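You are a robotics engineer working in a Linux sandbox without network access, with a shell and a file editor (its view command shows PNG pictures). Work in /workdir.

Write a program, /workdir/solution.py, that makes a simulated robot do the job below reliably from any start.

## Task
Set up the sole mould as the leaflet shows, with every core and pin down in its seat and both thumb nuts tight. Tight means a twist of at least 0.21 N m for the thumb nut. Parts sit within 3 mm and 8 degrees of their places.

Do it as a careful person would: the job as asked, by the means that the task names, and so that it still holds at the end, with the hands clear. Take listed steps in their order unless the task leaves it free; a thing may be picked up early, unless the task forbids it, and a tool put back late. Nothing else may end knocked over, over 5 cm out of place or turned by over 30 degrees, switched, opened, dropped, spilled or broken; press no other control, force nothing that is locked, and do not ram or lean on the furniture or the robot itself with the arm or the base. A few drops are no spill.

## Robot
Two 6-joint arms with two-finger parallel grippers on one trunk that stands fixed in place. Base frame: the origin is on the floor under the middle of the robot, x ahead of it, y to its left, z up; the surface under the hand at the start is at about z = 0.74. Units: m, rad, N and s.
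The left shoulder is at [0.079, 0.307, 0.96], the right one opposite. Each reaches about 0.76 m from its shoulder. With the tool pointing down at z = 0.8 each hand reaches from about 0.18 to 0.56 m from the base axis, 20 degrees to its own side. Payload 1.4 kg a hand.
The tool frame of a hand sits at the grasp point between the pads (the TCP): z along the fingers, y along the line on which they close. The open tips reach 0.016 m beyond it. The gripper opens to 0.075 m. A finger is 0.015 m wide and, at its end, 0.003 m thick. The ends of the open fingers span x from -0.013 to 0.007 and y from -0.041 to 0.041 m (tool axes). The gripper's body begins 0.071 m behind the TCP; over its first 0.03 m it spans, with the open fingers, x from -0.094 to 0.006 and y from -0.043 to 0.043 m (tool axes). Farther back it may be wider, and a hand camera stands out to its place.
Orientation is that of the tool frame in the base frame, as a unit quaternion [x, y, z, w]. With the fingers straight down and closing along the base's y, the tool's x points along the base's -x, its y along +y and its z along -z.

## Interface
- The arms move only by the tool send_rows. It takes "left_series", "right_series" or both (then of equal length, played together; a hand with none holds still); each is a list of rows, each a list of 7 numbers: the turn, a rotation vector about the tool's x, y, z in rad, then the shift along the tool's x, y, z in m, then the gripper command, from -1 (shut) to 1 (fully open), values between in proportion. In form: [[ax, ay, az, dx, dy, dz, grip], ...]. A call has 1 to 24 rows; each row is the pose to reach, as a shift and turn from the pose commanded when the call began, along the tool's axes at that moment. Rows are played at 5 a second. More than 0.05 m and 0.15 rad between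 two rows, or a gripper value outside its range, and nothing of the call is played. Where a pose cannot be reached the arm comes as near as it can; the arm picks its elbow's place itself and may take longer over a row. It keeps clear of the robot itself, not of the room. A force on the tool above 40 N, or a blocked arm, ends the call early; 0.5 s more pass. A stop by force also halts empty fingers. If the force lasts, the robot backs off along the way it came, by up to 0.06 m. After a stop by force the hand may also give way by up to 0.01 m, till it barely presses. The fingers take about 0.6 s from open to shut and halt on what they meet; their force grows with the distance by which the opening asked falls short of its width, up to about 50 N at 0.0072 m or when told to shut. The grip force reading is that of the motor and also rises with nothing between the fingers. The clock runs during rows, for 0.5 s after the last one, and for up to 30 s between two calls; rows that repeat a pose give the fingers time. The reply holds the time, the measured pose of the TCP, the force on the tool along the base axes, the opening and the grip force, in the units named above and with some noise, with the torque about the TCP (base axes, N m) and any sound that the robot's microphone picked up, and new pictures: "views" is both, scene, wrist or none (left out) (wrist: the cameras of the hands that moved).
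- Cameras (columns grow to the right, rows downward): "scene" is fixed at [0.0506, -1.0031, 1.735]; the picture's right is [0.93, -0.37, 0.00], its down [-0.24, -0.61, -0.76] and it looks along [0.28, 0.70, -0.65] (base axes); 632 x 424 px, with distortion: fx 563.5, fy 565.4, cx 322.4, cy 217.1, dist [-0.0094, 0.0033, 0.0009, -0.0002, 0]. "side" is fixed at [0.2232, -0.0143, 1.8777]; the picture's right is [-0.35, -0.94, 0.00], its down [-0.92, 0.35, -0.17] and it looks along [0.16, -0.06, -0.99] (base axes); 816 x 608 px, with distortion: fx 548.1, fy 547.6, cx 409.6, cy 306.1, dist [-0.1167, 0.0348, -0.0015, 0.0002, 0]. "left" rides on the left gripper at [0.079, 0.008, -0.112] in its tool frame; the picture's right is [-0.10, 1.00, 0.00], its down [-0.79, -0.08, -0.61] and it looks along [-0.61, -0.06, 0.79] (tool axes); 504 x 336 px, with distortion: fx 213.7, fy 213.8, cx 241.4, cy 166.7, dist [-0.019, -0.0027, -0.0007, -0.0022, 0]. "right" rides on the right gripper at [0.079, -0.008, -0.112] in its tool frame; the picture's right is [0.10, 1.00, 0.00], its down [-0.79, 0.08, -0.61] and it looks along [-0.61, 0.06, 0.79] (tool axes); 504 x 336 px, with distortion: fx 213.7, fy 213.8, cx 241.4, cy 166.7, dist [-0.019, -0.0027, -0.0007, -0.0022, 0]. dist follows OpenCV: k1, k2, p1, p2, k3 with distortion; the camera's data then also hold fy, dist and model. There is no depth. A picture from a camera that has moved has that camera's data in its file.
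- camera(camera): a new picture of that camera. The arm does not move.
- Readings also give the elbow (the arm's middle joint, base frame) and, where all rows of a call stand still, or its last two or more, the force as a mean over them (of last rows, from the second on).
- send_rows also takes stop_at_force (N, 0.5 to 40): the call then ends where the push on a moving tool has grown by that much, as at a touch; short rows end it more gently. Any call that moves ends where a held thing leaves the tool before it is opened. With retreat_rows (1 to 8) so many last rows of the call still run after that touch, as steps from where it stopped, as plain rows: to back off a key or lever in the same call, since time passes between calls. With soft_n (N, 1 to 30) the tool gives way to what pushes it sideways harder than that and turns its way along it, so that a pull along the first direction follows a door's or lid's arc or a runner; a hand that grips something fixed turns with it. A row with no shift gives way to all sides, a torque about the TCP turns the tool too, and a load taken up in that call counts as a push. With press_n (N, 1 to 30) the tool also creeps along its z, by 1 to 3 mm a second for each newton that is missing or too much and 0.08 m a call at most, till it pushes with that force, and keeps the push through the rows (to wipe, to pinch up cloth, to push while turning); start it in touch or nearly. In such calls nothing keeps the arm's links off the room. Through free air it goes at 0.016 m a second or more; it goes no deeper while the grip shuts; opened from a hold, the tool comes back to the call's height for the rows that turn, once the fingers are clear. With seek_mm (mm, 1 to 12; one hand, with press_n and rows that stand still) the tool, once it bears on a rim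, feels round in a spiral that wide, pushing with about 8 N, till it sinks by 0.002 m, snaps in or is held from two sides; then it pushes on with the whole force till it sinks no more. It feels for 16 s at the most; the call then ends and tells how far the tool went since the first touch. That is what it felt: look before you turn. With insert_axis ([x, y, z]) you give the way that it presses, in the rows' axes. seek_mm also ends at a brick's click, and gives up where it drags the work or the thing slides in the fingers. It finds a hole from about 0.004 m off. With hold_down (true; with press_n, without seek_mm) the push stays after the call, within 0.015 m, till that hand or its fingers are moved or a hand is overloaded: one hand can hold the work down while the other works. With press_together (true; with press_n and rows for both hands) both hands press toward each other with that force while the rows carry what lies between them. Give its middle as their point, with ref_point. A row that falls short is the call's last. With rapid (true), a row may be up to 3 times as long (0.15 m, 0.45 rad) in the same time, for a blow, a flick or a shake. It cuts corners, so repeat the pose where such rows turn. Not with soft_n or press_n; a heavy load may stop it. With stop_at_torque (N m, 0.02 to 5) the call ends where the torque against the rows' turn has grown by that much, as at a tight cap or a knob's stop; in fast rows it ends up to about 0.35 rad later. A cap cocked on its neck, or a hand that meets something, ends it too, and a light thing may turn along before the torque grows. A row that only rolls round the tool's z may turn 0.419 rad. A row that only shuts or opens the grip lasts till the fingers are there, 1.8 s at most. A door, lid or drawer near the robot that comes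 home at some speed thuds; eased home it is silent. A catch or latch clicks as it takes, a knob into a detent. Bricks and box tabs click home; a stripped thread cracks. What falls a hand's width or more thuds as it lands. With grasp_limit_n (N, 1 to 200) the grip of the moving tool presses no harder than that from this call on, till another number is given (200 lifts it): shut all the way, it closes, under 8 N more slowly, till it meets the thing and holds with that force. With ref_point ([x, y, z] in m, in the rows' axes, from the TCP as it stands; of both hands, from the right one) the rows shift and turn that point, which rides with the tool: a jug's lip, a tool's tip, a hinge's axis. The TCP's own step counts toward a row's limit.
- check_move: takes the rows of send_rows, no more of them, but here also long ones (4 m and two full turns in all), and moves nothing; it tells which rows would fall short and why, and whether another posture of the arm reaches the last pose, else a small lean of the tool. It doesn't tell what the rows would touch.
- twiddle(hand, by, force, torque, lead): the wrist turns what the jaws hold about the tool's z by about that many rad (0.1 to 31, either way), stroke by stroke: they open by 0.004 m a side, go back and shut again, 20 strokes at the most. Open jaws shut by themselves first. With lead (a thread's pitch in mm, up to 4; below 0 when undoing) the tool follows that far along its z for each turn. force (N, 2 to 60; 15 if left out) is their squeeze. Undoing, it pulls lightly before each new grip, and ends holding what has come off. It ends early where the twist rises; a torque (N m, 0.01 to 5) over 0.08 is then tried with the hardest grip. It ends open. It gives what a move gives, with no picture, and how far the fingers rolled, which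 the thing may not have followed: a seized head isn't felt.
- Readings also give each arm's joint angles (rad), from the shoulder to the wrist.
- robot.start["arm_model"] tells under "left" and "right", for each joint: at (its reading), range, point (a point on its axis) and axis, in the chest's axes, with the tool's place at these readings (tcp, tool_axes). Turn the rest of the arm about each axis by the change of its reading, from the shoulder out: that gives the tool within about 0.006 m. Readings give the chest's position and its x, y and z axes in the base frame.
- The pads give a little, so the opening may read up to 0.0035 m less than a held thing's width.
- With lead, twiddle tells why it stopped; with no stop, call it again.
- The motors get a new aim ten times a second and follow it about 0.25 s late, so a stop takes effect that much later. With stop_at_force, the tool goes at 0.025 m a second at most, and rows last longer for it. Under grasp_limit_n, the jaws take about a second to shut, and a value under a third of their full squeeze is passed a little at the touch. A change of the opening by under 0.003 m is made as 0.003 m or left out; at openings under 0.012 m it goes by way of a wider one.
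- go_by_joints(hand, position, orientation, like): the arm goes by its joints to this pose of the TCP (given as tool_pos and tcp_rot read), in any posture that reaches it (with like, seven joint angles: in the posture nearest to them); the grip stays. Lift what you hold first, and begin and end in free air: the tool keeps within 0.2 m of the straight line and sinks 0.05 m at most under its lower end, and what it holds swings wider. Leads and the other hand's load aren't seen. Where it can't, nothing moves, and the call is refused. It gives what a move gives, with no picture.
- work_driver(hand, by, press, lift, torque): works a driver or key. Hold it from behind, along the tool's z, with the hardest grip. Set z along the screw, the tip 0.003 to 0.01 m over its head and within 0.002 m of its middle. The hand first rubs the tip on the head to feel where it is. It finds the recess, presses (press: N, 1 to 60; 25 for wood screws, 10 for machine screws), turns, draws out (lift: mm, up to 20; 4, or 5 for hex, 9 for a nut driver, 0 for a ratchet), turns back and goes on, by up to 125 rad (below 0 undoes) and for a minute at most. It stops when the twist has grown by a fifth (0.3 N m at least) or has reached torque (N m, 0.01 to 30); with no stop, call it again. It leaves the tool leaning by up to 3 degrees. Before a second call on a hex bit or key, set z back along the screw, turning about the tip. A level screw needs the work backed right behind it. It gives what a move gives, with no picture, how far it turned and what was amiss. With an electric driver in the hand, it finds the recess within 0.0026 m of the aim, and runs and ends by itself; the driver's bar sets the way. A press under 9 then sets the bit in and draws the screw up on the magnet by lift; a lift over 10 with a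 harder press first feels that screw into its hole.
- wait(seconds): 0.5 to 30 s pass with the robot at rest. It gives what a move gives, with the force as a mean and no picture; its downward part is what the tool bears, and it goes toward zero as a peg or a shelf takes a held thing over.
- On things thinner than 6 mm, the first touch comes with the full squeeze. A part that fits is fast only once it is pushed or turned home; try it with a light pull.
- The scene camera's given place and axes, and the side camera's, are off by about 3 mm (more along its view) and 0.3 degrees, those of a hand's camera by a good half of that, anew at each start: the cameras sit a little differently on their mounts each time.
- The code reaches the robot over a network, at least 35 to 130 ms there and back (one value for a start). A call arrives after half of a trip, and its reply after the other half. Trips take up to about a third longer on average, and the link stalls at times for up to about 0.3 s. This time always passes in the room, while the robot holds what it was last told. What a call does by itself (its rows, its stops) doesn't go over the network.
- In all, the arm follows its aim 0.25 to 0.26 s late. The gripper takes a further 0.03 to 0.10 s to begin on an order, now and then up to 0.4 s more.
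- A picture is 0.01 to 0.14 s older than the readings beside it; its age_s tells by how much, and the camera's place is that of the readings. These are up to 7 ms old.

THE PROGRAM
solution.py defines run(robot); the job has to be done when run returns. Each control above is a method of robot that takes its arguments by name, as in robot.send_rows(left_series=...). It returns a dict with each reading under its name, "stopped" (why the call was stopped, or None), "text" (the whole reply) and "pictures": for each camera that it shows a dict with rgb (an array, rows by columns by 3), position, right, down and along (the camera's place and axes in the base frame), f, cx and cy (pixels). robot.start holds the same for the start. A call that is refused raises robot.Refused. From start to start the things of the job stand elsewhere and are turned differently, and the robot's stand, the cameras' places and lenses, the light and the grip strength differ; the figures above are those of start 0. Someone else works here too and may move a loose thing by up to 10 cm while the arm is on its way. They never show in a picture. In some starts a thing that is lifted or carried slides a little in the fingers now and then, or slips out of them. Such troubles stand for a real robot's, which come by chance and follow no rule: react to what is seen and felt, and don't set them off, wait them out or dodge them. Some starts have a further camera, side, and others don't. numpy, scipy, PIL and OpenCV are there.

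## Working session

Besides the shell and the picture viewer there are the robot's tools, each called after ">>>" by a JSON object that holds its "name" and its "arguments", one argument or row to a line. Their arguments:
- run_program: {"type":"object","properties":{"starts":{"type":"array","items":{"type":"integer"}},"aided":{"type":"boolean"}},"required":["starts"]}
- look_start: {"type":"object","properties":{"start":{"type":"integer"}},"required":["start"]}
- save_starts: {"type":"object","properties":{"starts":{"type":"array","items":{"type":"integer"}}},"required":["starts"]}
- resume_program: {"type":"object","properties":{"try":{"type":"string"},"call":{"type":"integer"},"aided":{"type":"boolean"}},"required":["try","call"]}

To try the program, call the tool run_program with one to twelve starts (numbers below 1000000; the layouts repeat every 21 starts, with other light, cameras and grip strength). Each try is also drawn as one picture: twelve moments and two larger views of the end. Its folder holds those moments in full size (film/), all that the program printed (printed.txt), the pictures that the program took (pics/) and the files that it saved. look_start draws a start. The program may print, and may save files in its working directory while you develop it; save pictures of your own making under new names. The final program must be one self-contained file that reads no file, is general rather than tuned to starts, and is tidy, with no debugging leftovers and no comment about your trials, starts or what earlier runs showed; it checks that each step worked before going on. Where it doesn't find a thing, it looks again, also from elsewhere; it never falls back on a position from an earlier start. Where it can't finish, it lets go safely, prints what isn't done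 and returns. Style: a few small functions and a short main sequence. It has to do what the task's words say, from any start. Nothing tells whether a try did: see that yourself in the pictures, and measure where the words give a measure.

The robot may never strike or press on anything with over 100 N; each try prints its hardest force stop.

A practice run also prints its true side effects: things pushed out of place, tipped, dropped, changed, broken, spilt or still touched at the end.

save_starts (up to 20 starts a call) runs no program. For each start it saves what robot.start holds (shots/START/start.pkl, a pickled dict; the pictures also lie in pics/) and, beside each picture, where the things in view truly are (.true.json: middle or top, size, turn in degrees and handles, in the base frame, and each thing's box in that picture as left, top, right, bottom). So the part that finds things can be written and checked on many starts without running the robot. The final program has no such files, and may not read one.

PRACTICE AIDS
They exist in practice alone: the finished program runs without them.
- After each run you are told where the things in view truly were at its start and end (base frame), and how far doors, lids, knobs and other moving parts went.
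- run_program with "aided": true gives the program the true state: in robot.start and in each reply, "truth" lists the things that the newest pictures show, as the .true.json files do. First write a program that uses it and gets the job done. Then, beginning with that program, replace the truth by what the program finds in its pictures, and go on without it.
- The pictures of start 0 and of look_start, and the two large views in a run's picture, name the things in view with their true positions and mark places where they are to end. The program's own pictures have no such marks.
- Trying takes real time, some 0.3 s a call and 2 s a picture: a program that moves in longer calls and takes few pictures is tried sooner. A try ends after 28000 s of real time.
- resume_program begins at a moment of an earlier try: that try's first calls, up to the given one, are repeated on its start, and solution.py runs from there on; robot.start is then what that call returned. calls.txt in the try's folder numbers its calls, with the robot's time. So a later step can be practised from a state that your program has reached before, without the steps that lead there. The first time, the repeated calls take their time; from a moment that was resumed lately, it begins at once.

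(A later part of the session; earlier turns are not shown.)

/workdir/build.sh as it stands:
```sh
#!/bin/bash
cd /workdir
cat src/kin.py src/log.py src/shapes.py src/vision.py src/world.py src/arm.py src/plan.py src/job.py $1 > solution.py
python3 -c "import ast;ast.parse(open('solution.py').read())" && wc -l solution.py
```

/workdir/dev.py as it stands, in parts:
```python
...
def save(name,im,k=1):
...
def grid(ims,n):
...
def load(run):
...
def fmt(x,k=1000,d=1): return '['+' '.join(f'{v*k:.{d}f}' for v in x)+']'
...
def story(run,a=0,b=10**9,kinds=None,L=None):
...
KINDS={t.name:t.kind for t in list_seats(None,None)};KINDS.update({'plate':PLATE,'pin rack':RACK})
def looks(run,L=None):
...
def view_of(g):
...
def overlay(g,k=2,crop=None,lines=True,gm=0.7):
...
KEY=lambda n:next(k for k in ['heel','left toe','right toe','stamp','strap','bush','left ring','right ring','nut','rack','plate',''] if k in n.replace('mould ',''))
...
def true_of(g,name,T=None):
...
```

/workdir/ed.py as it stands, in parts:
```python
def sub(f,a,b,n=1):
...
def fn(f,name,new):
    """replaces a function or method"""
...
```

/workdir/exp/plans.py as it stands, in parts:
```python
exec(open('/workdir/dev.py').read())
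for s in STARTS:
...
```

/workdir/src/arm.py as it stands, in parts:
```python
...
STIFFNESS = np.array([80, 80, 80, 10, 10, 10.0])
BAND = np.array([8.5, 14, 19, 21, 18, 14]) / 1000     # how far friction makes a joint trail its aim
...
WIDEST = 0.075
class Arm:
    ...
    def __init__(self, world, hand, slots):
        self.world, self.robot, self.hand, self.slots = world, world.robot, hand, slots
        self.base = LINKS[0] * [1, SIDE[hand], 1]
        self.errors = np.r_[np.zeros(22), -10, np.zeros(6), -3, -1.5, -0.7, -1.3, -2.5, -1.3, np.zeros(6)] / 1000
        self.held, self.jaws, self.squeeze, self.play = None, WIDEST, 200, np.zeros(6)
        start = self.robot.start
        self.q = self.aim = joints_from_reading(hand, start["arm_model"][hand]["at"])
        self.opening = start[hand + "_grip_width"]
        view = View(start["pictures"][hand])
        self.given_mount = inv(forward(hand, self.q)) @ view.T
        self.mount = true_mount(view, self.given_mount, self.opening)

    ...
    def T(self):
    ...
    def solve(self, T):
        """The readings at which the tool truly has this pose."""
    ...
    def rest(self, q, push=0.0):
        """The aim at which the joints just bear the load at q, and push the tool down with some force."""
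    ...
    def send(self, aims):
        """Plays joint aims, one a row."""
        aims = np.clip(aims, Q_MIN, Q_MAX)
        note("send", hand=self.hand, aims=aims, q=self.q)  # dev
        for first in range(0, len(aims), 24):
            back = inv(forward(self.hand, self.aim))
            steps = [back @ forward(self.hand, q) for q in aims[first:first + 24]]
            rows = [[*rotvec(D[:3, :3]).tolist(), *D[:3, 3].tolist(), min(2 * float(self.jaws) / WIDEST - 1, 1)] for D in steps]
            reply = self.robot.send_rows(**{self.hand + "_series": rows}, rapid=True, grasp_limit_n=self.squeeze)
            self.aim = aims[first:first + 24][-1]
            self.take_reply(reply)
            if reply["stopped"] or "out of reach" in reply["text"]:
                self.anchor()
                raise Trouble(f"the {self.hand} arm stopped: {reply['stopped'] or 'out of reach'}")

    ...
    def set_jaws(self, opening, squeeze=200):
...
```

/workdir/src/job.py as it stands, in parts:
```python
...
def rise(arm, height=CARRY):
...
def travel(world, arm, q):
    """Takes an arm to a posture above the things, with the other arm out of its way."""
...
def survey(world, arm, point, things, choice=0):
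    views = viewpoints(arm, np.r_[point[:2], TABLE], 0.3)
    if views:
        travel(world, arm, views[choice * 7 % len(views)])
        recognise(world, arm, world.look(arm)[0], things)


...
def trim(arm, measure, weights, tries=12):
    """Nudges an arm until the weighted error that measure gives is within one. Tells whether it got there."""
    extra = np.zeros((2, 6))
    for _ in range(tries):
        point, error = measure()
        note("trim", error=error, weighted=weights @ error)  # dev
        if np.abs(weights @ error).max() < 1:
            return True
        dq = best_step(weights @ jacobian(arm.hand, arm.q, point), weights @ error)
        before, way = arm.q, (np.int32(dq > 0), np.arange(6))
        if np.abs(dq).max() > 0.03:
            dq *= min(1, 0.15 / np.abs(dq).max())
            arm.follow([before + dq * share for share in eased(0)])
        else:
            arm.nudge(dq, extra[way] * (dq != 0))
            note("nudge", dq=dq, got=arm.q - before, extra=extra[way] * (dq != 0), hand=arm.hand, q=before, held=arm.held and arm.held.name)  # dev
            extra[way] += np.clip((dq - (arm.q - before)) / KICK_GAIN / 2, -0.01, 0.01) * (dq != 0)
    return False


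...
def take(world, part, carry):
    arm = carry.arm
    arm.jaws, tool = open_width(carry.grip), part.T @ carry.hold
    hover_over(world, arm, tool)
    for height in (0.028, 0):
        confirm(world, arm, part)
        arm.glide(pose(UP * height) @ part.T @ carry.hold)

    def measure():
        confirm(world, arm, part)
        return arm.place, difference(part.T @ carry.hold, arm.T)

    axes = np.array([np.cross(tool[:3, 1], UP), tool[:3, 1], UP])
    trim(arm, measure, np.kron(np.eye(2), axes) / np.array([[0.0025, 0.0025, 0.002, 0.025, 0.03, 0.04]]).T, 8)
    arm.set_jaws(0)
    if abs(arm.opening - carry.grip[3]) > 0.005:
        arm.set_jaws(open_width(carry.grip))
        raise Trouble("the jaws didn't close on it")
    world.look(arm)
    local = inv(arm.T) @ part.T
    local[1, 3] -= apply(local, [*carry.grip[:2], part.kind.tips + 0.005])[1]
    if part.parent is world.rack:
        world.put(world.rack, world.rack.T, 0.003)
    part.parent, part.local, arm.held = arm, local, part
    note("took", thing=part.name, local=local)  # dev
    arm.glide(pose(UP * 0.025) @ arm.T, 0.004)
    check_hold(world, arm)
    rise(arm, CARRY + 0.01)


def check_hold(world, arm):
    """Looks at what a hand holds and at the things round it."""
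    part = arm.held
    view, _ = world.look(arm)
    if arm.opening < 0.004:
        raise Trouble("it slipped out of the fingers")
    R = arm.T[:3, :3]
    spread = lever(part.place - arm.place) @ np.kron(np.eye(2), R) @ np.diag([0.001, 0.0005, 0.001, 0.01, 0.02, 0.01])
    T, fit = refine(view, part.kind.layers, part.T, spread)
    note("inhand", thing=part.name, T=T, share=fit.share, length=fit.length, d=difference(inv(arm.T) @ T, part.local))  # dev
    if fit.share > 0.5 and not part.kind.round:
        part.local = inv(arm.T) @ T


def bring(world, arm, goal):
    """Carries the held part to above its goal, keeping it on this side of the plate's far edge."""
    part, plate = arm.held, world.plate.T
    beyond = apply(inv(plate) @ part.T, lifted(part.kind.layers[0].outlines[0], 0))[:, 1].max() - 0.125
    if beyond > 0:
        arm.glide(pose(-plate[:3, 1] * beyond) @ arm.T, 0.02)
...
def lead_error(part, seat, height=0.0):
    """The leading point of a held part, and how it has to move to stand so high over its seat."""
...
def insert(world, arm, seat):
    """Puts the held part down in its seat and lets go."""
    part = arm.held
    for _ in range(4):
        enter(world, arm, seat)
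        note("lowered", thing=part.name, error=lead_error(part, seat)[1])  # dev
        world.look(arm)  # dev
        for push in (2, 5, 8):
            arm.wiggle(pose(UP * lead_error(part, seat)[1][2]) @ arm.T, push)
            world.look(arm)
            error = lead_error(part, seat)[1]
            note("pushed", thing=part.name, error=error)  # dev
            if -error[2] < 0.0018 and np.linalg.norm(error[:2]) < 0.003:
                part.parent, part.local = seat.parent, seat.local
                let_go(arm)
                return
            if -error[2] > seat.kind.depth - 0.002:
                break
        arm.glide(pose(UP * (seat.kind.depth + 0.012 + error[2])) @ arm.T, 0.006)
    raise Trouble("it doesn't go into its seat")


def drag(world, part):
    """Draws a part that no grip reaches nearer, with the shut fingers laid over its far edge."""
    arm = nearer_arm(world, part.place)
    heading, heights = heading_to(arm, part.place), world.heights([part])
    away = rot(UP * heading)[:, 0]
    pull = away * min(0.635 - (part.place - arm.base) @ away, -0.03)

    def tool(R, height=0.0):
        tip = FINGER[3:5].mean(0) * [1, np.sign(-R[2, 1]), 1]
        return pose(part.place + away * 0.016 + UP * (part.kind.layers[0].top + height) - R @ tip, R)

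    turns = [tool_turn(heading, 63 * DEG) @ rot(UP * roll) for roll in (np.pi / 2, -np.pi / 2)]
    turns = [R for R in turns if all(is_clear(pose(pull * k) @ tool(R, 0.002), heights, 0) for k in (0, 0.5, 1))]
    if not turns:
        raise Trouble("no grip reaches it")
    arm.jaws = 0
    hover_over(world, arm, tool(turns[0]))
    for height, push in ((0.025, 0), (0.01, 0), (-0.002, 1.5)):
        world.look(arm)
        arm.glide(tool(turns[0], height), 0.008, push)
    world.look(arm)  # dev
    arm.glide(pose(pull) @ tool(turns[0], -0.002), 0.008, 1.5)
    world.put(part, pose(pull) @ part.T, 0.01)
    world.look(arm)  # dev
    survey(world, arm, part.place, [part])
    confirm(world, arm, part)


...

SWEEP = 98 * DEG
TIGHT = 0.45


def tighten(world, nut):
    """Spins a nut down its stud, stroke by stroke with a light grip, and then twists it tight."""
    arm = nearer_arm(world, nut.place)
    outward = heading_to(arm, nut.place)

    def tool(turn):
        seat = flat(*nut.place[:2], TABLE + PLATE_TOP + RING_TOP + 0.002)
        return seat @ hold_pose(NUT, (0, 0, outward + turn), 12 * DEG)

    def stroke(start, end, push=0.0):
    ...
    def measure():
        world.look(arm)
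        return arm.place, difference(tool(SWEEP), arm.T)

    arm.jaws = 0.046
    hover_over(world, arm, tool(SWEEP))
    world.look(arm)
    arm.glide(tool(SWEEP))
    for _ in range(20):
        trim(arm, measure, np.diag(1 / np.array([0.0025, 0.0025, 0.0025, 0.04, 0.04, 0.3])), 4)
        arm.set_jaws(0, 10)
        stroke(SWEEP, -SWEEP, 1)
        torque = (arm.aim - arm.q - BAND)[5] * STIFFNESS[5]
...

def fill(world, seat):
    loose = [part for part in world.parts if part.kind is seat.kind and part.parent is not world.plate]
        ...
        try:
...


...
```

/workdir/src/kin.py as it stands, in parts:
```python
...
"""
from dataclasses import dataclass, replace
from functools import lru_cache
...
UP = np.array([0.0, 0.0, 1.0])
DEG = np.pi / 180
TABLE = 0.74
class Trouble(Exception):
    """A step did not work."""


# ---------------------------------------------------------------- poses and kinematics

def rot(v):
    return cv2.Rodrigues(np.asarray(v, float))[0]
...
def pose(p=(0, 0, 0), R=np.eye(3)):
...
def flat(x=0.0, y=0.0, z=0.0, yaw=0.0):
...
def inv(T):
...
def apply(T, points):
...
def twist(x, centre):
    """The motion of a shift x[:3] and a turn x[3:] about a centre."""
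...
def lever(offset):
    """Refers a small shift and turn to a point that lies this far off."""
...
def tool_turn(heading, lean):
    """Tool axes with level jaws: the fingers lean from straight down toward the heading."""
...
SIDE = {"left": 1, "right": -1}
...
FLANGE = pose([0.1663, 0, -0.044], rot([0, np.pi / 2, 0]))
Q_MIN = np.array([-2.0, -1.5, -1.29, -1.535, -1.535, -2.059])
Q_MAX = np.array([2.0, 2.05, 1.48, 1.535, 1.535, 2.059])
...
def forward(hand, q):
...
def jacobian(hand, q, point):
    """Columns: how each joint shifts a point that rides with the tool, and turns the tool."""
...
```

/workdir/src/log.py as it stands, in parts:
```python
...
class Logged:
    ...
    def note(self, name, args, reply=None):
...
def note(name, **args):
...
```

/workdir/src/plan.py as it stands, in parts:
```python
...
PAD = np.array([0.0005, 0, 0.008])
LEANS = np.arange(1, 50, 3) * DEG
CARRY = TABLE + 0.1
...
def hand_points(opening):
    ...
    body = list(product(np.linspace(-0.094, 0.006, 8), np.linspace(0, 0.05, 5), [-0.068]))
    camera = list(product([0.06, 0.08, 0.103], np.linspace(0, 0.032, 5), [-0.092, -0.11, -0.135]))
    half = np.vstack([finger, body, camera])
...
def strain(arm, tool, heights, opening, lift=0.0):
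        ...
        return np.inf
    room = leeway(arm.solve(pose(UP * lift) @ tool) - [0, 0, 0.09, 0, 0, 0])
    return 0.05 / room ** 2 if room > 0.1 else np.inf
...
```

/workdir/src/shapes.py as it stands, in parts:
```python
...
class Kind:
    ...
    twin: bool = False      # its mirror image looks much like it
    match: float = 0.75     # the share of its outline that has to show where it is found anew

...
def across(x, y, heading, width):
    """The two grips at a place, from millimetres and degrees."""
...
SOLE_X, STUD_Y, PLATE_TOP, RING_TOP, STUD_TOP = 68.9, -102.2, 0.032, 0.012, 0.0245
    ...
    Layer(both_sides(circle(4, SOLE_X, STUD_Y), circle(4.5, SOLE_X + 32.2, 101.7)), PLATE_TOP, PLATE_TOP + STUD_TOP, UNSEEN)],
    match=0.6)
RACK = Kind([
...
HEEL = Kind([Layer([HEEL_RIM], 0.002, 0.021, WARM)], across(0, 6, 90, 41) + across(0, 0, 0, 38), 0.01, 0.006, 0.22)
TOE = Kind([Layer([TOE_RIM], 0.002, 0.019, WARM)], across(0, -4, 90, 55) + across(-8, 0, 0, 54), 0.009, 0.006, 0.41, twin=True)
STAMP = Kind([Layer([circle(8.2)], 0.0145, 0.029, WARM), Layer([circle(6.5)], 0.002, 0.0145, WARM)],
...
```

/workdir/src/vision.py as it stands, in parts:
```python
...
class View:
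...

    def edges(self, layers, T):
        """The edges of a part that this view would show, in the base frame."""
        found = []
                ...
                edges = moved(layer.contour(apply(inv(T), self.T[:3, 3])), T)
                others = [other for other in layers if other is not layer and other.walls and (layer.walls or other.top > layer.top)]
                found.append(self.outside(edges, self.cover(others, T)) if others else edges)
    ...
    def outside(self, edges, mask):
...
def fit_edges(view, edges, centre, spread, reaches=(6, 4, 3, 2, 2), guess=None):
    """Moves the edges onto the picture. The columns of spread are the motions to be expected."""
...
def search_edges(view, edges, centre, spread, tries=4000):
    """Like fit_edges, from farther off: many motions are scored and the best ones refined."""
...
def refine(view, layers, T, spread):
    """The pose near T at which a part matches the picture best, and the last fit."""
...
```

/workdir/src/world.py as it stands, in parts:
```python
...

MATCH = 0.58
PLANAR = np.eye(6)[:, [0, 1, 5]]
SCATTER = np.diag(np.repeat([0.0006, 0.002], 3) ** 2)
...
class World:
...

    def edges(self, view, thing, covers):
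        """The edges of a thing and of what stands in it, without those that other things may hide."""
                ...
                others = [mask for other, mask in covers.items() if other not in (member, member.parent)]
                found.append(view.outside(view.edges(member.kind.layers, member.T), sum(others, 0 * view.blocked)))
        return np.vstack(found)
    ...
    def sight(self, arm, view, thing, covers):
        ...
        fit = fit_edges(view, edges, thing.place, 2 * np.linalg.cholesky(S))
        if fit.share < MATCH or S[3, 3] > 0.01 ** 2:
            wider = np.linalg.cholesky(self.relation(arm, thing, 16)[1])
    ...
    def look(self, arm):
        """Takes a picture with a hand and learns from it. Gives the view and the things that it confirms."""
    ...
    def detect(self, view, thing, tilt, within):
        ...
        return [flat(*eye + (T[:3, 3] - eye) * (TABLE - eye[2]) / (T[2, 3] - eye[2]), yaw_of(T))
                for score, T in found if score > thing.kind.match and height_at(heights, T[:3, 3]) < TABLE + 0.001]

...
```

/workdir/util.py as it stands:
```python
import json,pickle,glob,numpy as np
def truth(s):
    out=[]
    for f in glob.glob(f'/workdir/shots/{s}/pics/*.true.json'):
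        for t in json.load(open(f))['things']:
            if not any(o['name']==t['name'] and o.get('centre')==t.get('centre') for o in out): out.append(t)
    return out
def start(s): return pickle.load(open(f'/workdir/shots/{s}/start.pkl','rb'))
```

```bash
cd /workdir; python3 - <<'E'
exec(open('/workdir/dev.py').read())
L=load('010_start2')
story(None,1138,1144,'state trouble pushed lowered plan',L)
for n,g,r,c in L:
    if n=='send_rows' and 'out of reach' in r['text']: print(c,r['text'][r['text'].find('chest axes'):][60:500])
story(None,800,1144,'plan trouble',L)
story(None,0,345,'plan trouble detect',L)
L=load('010_start4')
for n,g,r,c in L:
    if n=='send_rows': last=r
    if n=='twist' and c%5==0: print(c,round(g['turned']*1000),fmt(g['lag'],1000,0),last['left_moment'],last['right_moment'],last['right_grasp_force'])
story(None,640,715,'plan took pushed lowered',L)
E
```

```text
1138 state r [504.1 -75.6 919.0] q [424 935 -872 1325 346 -876] lag [-0 -6 47 -18 -5 3] 16.2
1139 state r [506.1 -72.8 927.6] q [423 948 -929 1347 351 -822] lag [1 -13 57 -22 -5 5] 16.2
1140 state r [510.1 -69.2 941.4] q [422 977 -1038 1393 354 -767] lag [1 -29 109 -46 -3 5] 16.2
1141 state r [518.0 -62.6 961.0] q [421 1059 -1275 1485 363 -712] lag [1 -83 237 -91 -9 3] 16.2
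1142 state r [519.1 -61.3 968.0] q [419 1044 -1266 1470 370 -684] lag [2 16 -10 14 -7 31] 15.8
1143 state r [521.7 -58.5 981.0] q [421 1031 -1286 1464 368 -684] lag [-2 18 25 7 2 -0] 15.8
1143 trouble thing=right thumb nut text=the right arm stopped: out of reach
1144 heard thud
1144 state r [478.6 -120.4 838.2] q [436 846 -399 1193 197 -1691] lag [5 -32 13 -18 -22 -16] 45.9
779 0]]
stops so far: 1
1142 0]]
stops so far: 2
801 trouble thing=left thumb nut text=it is not where it was
801 plan right thumb nut left lean 49 head 270 cost 3.4 True
813 STOPPED stopped in row 5 (left hand): the arm was blocked; the commanded pose is now the measured one
814 trouble thing=right thumb nut text=the left arm stopped: stopped in row 5 (left hand): the arm was blocked; the commanded pose is now the measured one
819 plan right thumb nut left lean 34 head 300 cost 2.1 True
1143 trouble thing=right thumb nut text=the right arm stopped: out of reach
1144 heard thud
3 detect thing=plate T=[580.4 -51.5 740.2] yaw -90 tilt 0.2 score=0.826
6 detect thing=plate T=[579.7 -50.3 740.5] yaw -90 tilt 1.6 score=0.864
16 detect thing=pin rack T=[466.5 -411.4 740.7] yaw -99 tilt 0.0 score=0.453
16 detect thing=left heel core T=[535.4 -405.3 740.3] yaw -99 tilt 0.0 score=0.42
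16 detect thing=right heel core T=[535.4 -405.3 740.3] yaw -99 tilt 0.0 score=0.42
16 detect thing=left toe core T=[526.1 -410.0 741.6] yaw 81 tilt 0.0 score=0.466
16 detect thing=right toe core T=[526.5 -410.4 741.4] yaw 171 tilt 0.0 score=0.481
16 detect thing=left ring T=[499.1 -255.0 737.1] yaw -90 tilt 0.4 score=0.691
16 detect thing=right ring T=[499.4 -255.1 737.6] yaw -90 tilt 0.2 score=0.986
16 detect thing=left thumb nut T=[494.4 -193.8 739.3] yaw 89 tilt 0.0 score=0.395
16 detect thing=right thumb nut T=[494.4 -193.8 739.3] yaw 89 tilt 0.0 score=0.395
27 detect thing=pin rack T=[600.5 327.2 720.8] yaw -176 tilt 0.1 score=0.167
27 detect thing=left heel core T=[431.5 265.6 734.0] yaw -94 tilt 0.2 score=0.709
27 detect thing=right heel core T=[431.5 265.6 734.0] yaw -94 tilt 0.2 score=0.709
27 detect thing=left toe core T=[590.0 390.9 734.0] yaw -59 tilt 0.1 score=0.905
27 detect thing=right toe core T=[594.4 271.8 735.8] yaw -90 tilt 0.1 score=0.959
27 detect thing=left ring T=[590.4 151.2 737.9] yaw -94 tilt 0.2 score=0.681
27 detect thing=left thumb nut T=[721.0 379.9 740.0] yaw 74 tilt 0.0 score=0.997
27 detect thing=right thumb nut T=[728.4 304.7 740.2] yaw 90 tilt 0.0 score=0.993
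28 detect thing=left heel core T=[424.5 263.4 739.9] yaw -87 tilt 0.0 score=0.845
30 detect thing=left heel core T=[436.0 265.9 738.9] yaw -91 tilt 0.0 score=0.798
30 plan left heel core left lean 25 head 90 cost 1.4 True
58 detect thing=right heel core T=[442.2 355.4 740.8] yaw -153 tilt 0.0 score=0.79
60 detect thing=right heel core T=[452.3 355.3 741.6] yaw -55 tilt 0.0 score=0.991
60 plan right heel core left lean 1 head 90 cost 0.3 False
79 plan right heel core right lean 13 head 90 cost 0.7 True
182 plan right toe core left lean 16 head 90 cost 0.9 False
184 detect thing=right toe core T=[556.2 274.7 713.9] yaw -90 tilt 0.0 score=0.844
184 trouble thing=right toe core text=it is not where it was
184 plan right toe core left lean 1 head 0 cost 0.4 False
186 detect thing=right toe core T=[595.0 272.6 744.3] yaw -90 tilt 0.0 score=0.876
186 trouble thing=right toe core text=it is not where it was
186 plan right toe core left lean 19 head 90 cost 1.0 False
209 plan right toe core right lean 34 head 90 cost 2.0 True
343 trouble thing=right toe core text=it doesn't go into its seat
345 detect thing=right toe core T=[603.2 627.7 740.5] yaw -177 tilt 0.0 score=0.525
885 34 [1 -3 -6 6 -0 25] [-0.27, -0.38, 0.09] [-0.07, -0.02, -0.03] 0.0
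890 32 [-0 -4 -4 6 2 27] [-0.33, -0.35, 0.09] [-0.05, 0.0, -0.03] 0.0
895 34 [-0 -5 -4 6 2 25] [-0.24, -0.23, 0.1] [-0.04, 0.0, -0.01] 0.0
900 29 [0 -5 -4 3 2 30] [-0.28, -0.17, 0.06] [-0.05, 0.0, -0.06] 0.1
1080 7 [0 -4 -4 1 0 52] [0.01, 0.0, 0.02] [0.02, 0.01, 0.35] 57.2
1085 7 [-1 -5 -4 0 -0 52] [0.02, -0.02, 0.0] [0.0, 0.09, 0.37] 56.9
1090 6 [-0 -4 -4 1 0 53] [0.01, 0.02, 0.02] [-0.07, 0.11, 0.38] 58.0
1095 6 [-1 -4 -4 -0 1 53] [-0.02, -0.02, 0.02] [0.05, 0.1, 0.4] 56.8
640 plan right strap pin of the right sole right lean 22 head 105 cost 1.2 True
663 took thing=right strap pin of the right sole local=[12.5 0.6 30.3] yaw -76 tilt 155.5
675 lowered thing=right strap pin of the right sole error=[0.6 -1.0 -12.0 -2.9 -13.9 -21.0]
678 pushed thing=right strap pin of the right sole error=[-0.9 -1.0 -9.2 -3.3 -9.0 -17.2]
680 pushed thing=right strap pin of the right sole error=[-1.1 -0.9 -8.9 -3.8 -5.6 -15.2]
682 pushed thing=right strap pin of the right sole error=[-1.1 -0.9 -8.7 -5.8 -2.7 -12.8]
694 lowered thing=right strap pin of the right sole error=[0.2 -1.1 -12.4 -4.0 -14.9 -13.0]
697 pushed thing=right strap pin of the right sole error=[-0.3 -0.7 0.3 -2.4 -17.3 -6.9]
701 plan sprue bush right lean 22 head 60 cost 1.3 True
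713 took thing=sprue bush local=[9.6 -0.1 31.2] yaw -118 tilt 157.2
```

```bash
cd /workdir; python3 - <<'E'
exec(open('/workdir/dev.py').read())
for s in (0,4,14):
    L=load(f'010_start{s}');D={h:[] for h in SIDE};TW=[]
    for n,g,r,c in L:
        if n=='send_rows': last=r
        if n=='state' and c>3:
            h=g['hand'];J=jacobian(h,g['q'],forward(h,g['q'])[:3,3]);tau=J.T@np.r_[last[h+'_ft_force'],last[h+'_moment']]
            row=np.r_[g['aim']-g['q'],tau];D[h].append(row)
        if n=='twist': TW.append(np.r_[g['turned'],row[5],row[11]])
    for h in SIDE:
        d=np.array(D[h]);print(s,h,[ (round(float(np.polyfit(d[:,j],d[:,6+j],1)[0]),1)) for j in range(6)])
        o=np.argsort(d[:,5]);print('   ',[(round(d[i,5].mean()*1000),round(float(d[i,11].mean()),2)) for i in np.array_split(o,14)])
    TW=np.array(TW);print('  tight',TW[TW[:,0]<.015].mean(0),'free',TW[TW[:,0]>.015].mean(0) if (TW[:,0]>.015).any() else '')
E
```

```text
0 left [-30.9, -6.4, -51.3, 21.4, -3.1, -12.1]
    [(-21, 0.21), (-17, 0.13), (-13, 0.11), (-6, 0.02), (-3, 0.03), (-1, -0.0), (-1, -0.01), (0, -0.02), (1, -0.0), (2, -0.01), (5, -0.02), (10, -0.13), (15, -0.23), (44, -0.61)]
0 right [-20.6, -13.6, -39.4, 5.5, -2.1, -0.4]
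    [(-22, 0.06), (-19, 0.16), (-15, 0.04), (-6, -0.03), (-3, -0.05), (-2, -0.05), (-1, -0.05), (0, -0.06), (0, -0.07), (1, -0.06), (3, -0.07), (6, -0.06), (16, -0.17), (81, -0.37)]
  tight [ 0.0054  0.0536 -0.5961] free 
4 left [-30.7, -18.1, -47.5, 9.7, -3.3, -8.3]
    [(-16, 0.19), (-12, 0.08), (-7, 0.09), (-3, -0.0), (-1, 0.07), (0, 0.03), (0, 0.03), (1, 0.01), (1, 0.04), (3, 0.07), (7, -0.05), (12, -0.1), (19, -0.2), (27, -0.15)]
4 right [-20.9, -29.0, -36.7, -2.4, -3.6, -0.3]
    [(-26, 0.06), (-22, 0.05), (-18, 0.05), (-11, -0.0), (-6, -0.09), (-4, -0.08), (-4, -0.09), (-3, -0.07), (-2, -0.06), (-1, -0.07), (0, -0.07), (2, -0.08), (9, -0.21), (85, -0.36)]
  tight [ 0.0071  0.0519 -0.3908] free [ 0.0326  0.0264 -0.1379]
14 left [-32.2, -11.7, -54.6, 11.5, -2.5, -3.2]
    [(-17, 0.26), (-14, 0.21), (-11, 0.08), (-6, 0.06), (-1, 0.03), (0, 0.06), (1, 0.06), (1, -0.0), (3, -0.0), (5, -0.01), (10, -0.03), (14, -0.12), (22, -0.3), (71, -0.5)]
14 right [-16.2, -26.8, -26.1, 4.6, -3.7, -1.9]
    [(-19, 0.03), (-11, 0.05), (-3, -0.0), (-1, -0.01), (0, -0.01), (0, -0.01), (0, -0.01), (1, -0.01), (1, 0.0), (2, -0.01), (6, -0.05), (12, -0.1), (16, -0.09), (29, 0.01)]
  tight [ 0.0073  0.0517 -0.5347] free [0.0298 0.0292 0.0478]
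```

```bash
cd /workdir; python3 - <<'E'
exec(open('/workdir/dev.py').read())
ims=[]
for s in (0,4,14):
    L=load(f'010_start{s}');LK=looks(None,L);took=[(c,g) for n,g,r,c in L if n=='took'];seenk={}
    for c0,t in took:
        k=KEY(t['thing']);kind=KINDS[t['thing']]
        if not kind.round or seenk.get(k,0)>=1+(k=='strap'): continue
        cs=[c for c in LK if c0<c<c0+9 and LK[c]['held']==t['thing']][:3]
        if len(cs)<3: continue
        seenk[k]=seenk.get(k,0)+1;out=[]
        for c in cs:
            g=LK[c];v=view_of(g);T0=g['tool']@t['local'];R=g['tool'][:3,:3]
            spread=lever(T0[:3,3]-g['tool'][:3,3])@np.kron(np.eye(2),R)@np.diag([0.001,0.0005,0.001,0.01,0.02,0.01])
            T,fit=refine(v,kind.layers,T0,spread);out.append(f"sh{fit.share:.2f}/{fit.length:.0f} {fmt(T[:3,3]-T0[:3,3])}")
        print(s,k,*out,'true',fmt(true_of(g,t['thing'],T0)[1]))
        for c in cs[1:]: ims.append(overlay(LK[c],3,(190,80,310,190),gm=0.55))
save('a',grid(ims[:25],5))
E
```

```text
0 stamp sh0.65/68 [-1.4 0.1 0.4] sh0.59/64 [0.1 -0.6 -0.4] sh0.58/63 [0.3 0.3 0.4] true [-0.7 -0.0 -0.0]
0 strap sh0.98/62 [0.5 0.3 -0.3] sh0.98/63 [-0.1 0.1 -0.2] sh0.91/63 [0.1 -0.1 -0.2] true [0.2 0.2 0.5]
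0 strap sh0.92/59 [0.4 0.3 -0.0] sh0.91/59 [0.1 0.2 -0.0] sh0.76/60 [-0.3 -0.3 0.1] true [-0.4 0.4 0.2]
0 nut sh0.94/105 [0.7 -0.4 -0.3] sh0.83/105 [0.6 -0.5 -0.3] sh0.89/105 [0.5 -0.6 -0.4] true [-1.4 0.3 0.5]
4 stamp sh0.74/72 [-1.1 -0.8 0.4] sh0.60/75 [-1.2 -0.8 0.4] sh0.77/76 [-1.1 -0.2 0.0] true [-0.7 0.3 0.8]
4 strap sh0.83/67 [-0.4 -0.5 0.3] sh0.92/65 [-0.4 -0.3 0.2] sh0.94/65 [-0.4 -0.3 0.2] true [-0.7 0.1 0.4]
4 strap sh0.96/53 [-0.0 -0.2 -0.5] sh0.81/54 [-0.4 -0.0 -0.4] sh0.74/53 [-0.1 -0.1 -0.4] true [-0.2 0.1 0.5]
4 bush sh0.47/89 [0.9 -0.1 0.7] sh0.34/88 [0.1 -0.0 0.5] sh0.46/89 [0.7 0.4 0.8] true [0.3 -0.7 0.4]
4 nut sh0.93/94 [0.3 -0.2 0.0] sh0.89/96 [-0.1 0.4 0.2] sh0.71/94 [0.4 -0.3 -0.0] true [-0.5 0.9 -0.3]
14 stamp sh0.66/78 [-1.2 -0.1 0.5] sh0.64/81 [-1.6 -1.3 0.4] sh0.69/80 [-0.5 0.1 0.1] true [-0.6 0.1 0.5]
14 strap sh0.98/64 [-0.3 -0.0 0.1] sh0.97/64 [-0.3 0.1 0.0] sh0.94/67 [-0.3 -0.3 0.1] true [-0.8 0.5 0.5]
14 strap sh0.95/64 [-0.3 0.0 0.2] sh0.89/64 [-0.4 -0.1 0.1] sh0.80/66 [-0.5 -0.1 0.3] true [-0.9 0.2 0.2]
14 bush sh0.52/90 [0.9 0.4 0.7] sh0.29/89 [0.3 0.3 0.6] sh0.30/89 [0.4 0.2 0.6] true [-1.1 0.1 1.1]
14 nut sh0.90/89 [0.1 -0.2 -0.0] sh0.84/92 [-0.4 -0.1 0.1] sh0.73/89 [-0.2 -0.2 0.0] true [-1.3 0.1 0.5]
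```

View /workdir/v/a.png

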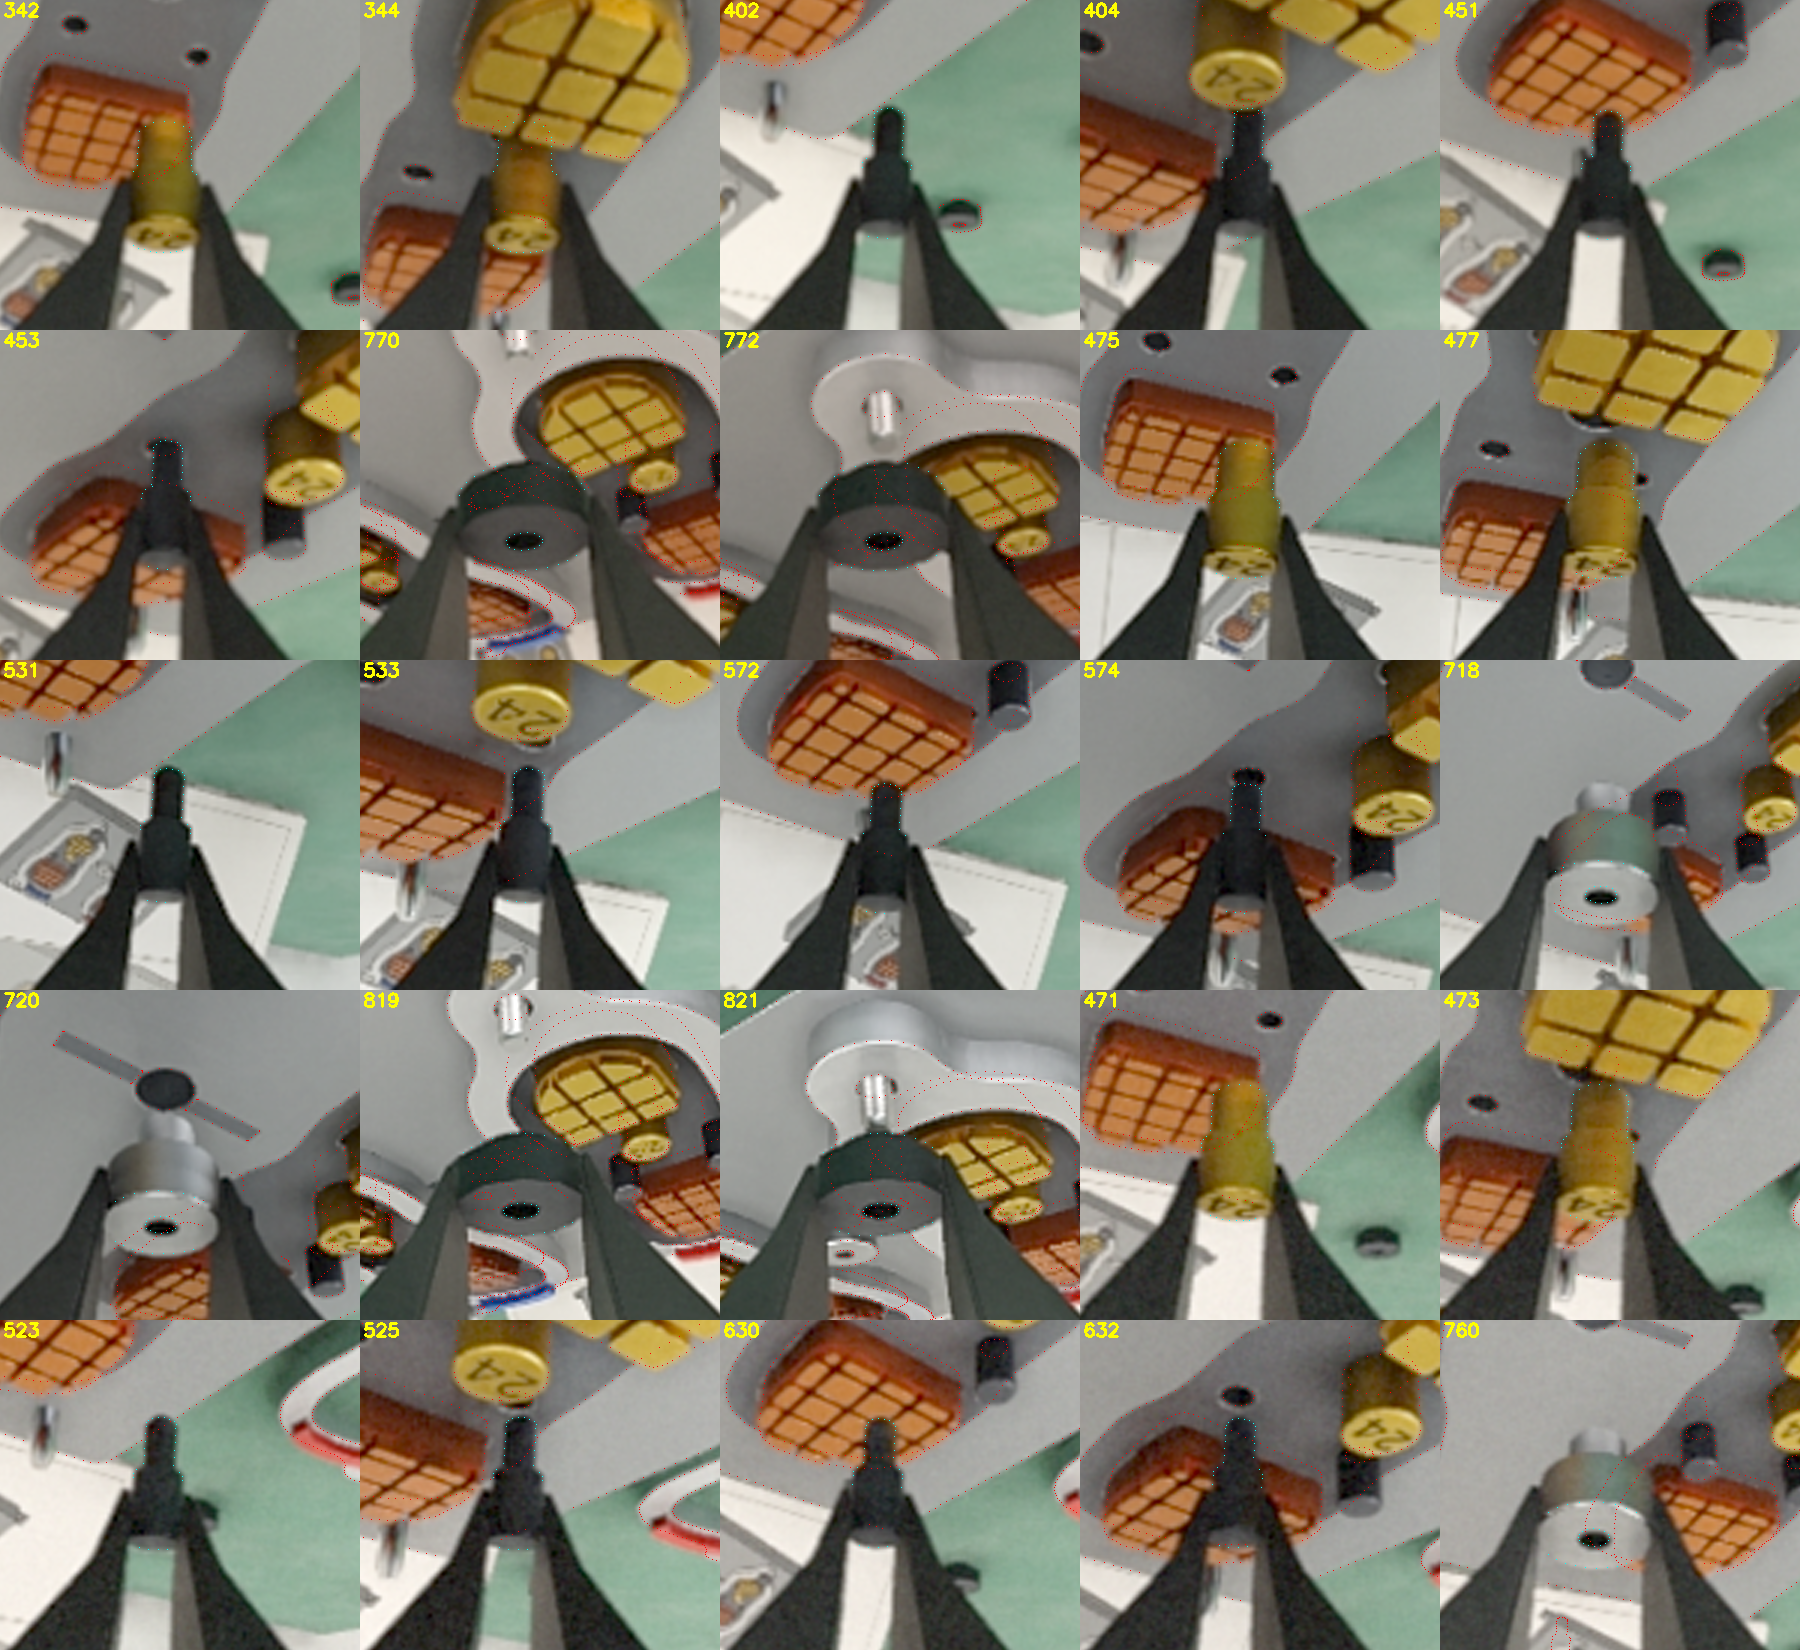

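```bash
cd /workdir; cp -r src old/src3; python3 - <<'E'
exec(open('ed.py').read())
sub('kin','''    """A step did not work."""
''','''    """A step did not work."""


class Slip(Trouble):
    """The fingers have lost their hold."""
''')
sub('kin','Q_MIN = np.array([-2.0, -1.5, -1.29, -1.535, -1.535, -2.059])','Q_MIN = np.array([-2.0, -1.5, -0.98, -1.535, -1.535, -2.059])  # a straighter elbow shakes')
sub('shapes','across(0, -4, 90, 55) + across(-8, 0, 0, 54), 0.009,','across(0, -3, 90, 55) + across(-8, 0, 0, 54) + across(-1.5, -4.5, 128, 60.5),\n           0.009,')
sub('shapes','''    match: float = 0.75     # the share of its outline that has to show where it is found anew''','''    match: float = 0.58     # the share of its outline that has to show where it is expected''')
sub('shapes','match=0.6)','match=0.45)',2)
sub('vision','''    def edges(self, layers, T):
        """The edges of a part that this view would show, in the base frame."""''','''    def edges(self, layers, T, floor=0.0):
        """The edges of a part that this view would show, in the base frame."""''')
sub('vision','''                others = [other for''','''                edges = edges[edges[:, 2] > floor]
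                others = [other for''')
sub('world','MATCH = 0.58\n','')
sub('world','''    def edges(self, view, thing, covers):''','''    def floor(self, point):
        """The height of the plate, the rack or the table at a point."""
        for thing in (self.plate, self.rack):
            slab = thing.kind.layers[0]
            if thing.known and np.all(np.abs(apply(inv(thing.T), point)[:2]) < slab.outlines[0].max(0)):
                return TABLE + slab.top
        return TABLE

    def edges(self, view, thing, covers):''')
sub('world','''                found.append(view.outside(view.edges(member.kind.layers, member.T), sum(others, 0 * view.blocked)))''',
'''                edges = view.edges(member.kind.layers, member.T, self.floor(member.place) * (member is not thing))
                found.append(view.outside(edges, sum(others, 0 * view.blocked)))''')
sub('world','fit.share < MATCH','fit.share < thing.kind.match',2)
sub('world','if score > thing.kind.match and','if score > thing.kind.match + 0.16 and')
sub('arm','''                raise Trouble(f"the {self.hand} arm stopped: {reply['stopped'] or 'out of reach'}")''',
'''                why = reply["stopped"] or "out of reach"
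                raise (Slip if "left the tool" in why else Trouble)(why)''')
sub('plan','LEANS = np.arange(1, 50, 3) * DEG','LEANS = np.arange(1, 47, 3) * DEG')
sub('plan','[0.06, 0.08, 0.103], np.linspace(0, 0.032, 5), [-0.092, -0.11, -0.135]','[0.06, 0.08, 0.109], np.linspace(0, 0.032, 5), [-0.086, -0.11, -0.135]')
sub('plan','arm.solve(pose(UP * lift) @ tool) - [0, 0, 0.09, 0, 0, 0])','arm.solve(pose(UP * lift) @ tool))')
sub('job','''    if views:
        travel(''','''    if views:
        arm.jaws = WIDEST
        travel(''')
sub('job','''        before, way = arm.q,''','''        dq = np.clip(dq, np.minimum(Q_MIN + 0.05 - arm.q, 0), np.maximum(Q_MAX - 0.05 - arm.q, 0))
        before, way = arm.q,''')
sub('job','''    part.parent, part.local, arm.held = arm, local, part''','''    part.parent, part.local, arm.held, arm.grasp = arm, local, part, local''')
sub('arm','''self.held, self.jaws, self.squeeze, self.play = None, WIDEST,''','''self.held, self.grasp, self.jaws, self.squeeze, self.play = None, None, WIDEST,''')
fn('job','check_hold','''
def check_hold(world, arm):
    """Looks at the things round a hand, and at how its part sits in the fingers by now."""
    part = arm.held
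    view, _ = world.look(arm)
    if arm.opening < 0.004:
        raise Slip("it slipped out of the fingers")
    T = arm.T @ arm.grasp
    centre, edges = T[:3, 3], view.edges(part.kind.layers, T, world.floor(T[:3, 3]))
    axes = lever(centre - apply(arm.T, PAD)) @ np.kron(np.eye(2), arm.T[:3, :3])
    near = fit_edges(view, edges, centre, axes * [0.0007, 0.0004, 0.0007, 0.01, 0.015, 0.01], (3, 2, 2))
    far = search_edges(view, edges, centre, axes * [0.004, 0.0004, 0.004, 0.01, 0.08, 0.01], 1000)
    note("inhand", thing=part.name, near=near.share, far=far.share, length=near.length, a=near.motion, b=far.motion)  # dev
    if far.share > max(near.share + 0.2, 0.55) and far.length > 0.7 * near.length:
        part.local = arm.grasp = inv(arm.T) @ twist(far.motion, centre) @ T
        note("slid", thing=part.name, near=near.share, far=far.share, by=far.motion)  # dev
    elif near.share > 0.45 and not part.kind.round:
        part.local = inv(arm.T) @ twist(near.motion, centre) @ T
''')
sub('job','''            world.look(arm)
            error = lead_error(part, seat)[1]''','''            check_hold(world, arm)
            error = lead_error(part, seat)[1]''')
sub('job','''        world.look(arm)  # dev
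        for push''','''        for push''')
sub('job','if -error[2] < 0.0018 and','if -error[2] < 0.002 and')
sub('job','''    turns = [tool_turn(heading, 63 * DEG) @''','''    turns = [tool_turn(heading, 67 * DEG) @''')
sub('job','min(0.635 - (part','min(0.62 - (part')
sub('job','TIGHT = 0.45','TIGHT = 0.55')
sub('job','''def tighten(world, nut):''','''def withstands_twist(arm):
    """Twists the nut between the jaws with a firm grip, and tells whether it no longer gives."""
    arm.set_jaws(0)
    for _ in range(6):
        before = arm.q[5]
        arm.send([arm.rest(arm.q) + np.eye(6)[5] * (BAND + TIGHT / STIFFNESS)] * 3)
        note("twist", turned=arm.q[5] - before, lag=arm.aim - arm.q)  # dev
        if (arm.q[5] - before) * STIFFNESS[5] > 0.4 * TIGHT:
            return False
    return True


def tighten(world, nut):''')
s=open('src/job.py').read()
a=s.index('    for _ in range(20):\n        trim(arm, measure, np.diag');b=s.index('def fill(')
s=s[:a]+'''    for _ in range(25):
        trim(arm, measure, np.diag(1 / np.array([0.0025, 0.0025, 0.0025, 0.04, 0.04, 0.3])), 4)
        tight = False
        with suppress(Slip):
            tight = withstands_twist(arm)
            if not tight:
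                arm.set_jaws(0, 12)
                stroke(SWEEP, -SWEEP, 1)
        note("stroke", torque=(arm.aim - arm.q - BAND)[5] * STIFFNESS[5], opening=arm.opening)  # dev
        arm.set_jaws(0.046)
        if tight:
            return rise(arm)
        nut.local = flat(*nut.local[:2, 3], max(nut.local[2, 3] - PITCH * SWEEP / np.pi, PLATE_TOP + RING_TOP))
        stroke(np.angle(complex(arm.T[1, 1], -arm.T[0, 1]) * np.exp(-1j * outward)), SWEEP)
    raise Trouble("it doesn't get tight")


'''+s[b:]
open('src/job.py','w').write(s)
sub('job','SWEEP = 98 * DEG','PITCH = 0.00125\nSWEEP = 98 * DEG')
sub('kin','from dataclasses','from contextlib import suppress\nfrom dataclasses')
E
./build.sh; (echo "STARTS=[0,2,4,10,12,20]"; cat exp/plans.py)|python3 -
```

```text
1429 solution.py
0 l25(1.5) l1(0.3)r16(0.8) l43(2.9) l1(0.5)r34(2.2) r37(2.4) r22(1.2) r40(2.7) r37(2.3) r28(1.6) r25(1.4) r28(1.7) l28(1.7) r19(1.1) l34(2.0) Xl40(2.7) 7s
2 l25(1.5) l1(0.3)r16(0.8) l43(2.9) l16(0.8)r34(2.2) r37(2.4) r19(1.2) r40(2.7) r37(2.3) r28(1.6) r25(1.4) r25(1.4) l28(1.7) r19(1.1) l43(3.7) Xl40(2.7) 7s
4 l25(1.5) l1(0.3)r16(0.8) l43(2.9) l13(0.7)r34(2.2) r37(2.4) r22(1.2) r40(2.7) r37(2.3) r28(1.6) r25(1.5) r25(1.5) l28(1.7) r31(1.7) l34(2.1) l37(2.3) 6s
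10 l25(1.5) l1(0.3)r16(0.8) l43(2.9) l1(0.4)r34(2.2) r37(2.5) r19(1.2) r40(2.7) r37(2.3) r28(1.6) r25(1.4) r25(1.4) l37(2.3) r19(1.1) Xl40(2.6) Xl40(2.7) 9s
12 l25(1.5) l1(0.3)r16(0.8) l43(2.9) l1(0.4)r34(2.2) r37(2.4) r22(1.2) r40(2.7) r37(2.3) r28(1.6) r25(1.4) r25(1.5) l28(1.7) r19(1.1) l31(1.8) l37(2.6) 6s
20 l25(1.5) l1(0.3)r16(0.8) l43(2.9) l1(0.4)r34(2.2) r37(2.4) r22(1.2) r40(2.7) r37(2.3) r28(1.6) r25(1.4) r28(1.6) l28(1.7) r19(1.1) l28(1.6) Xl40(2.7) 7s
```

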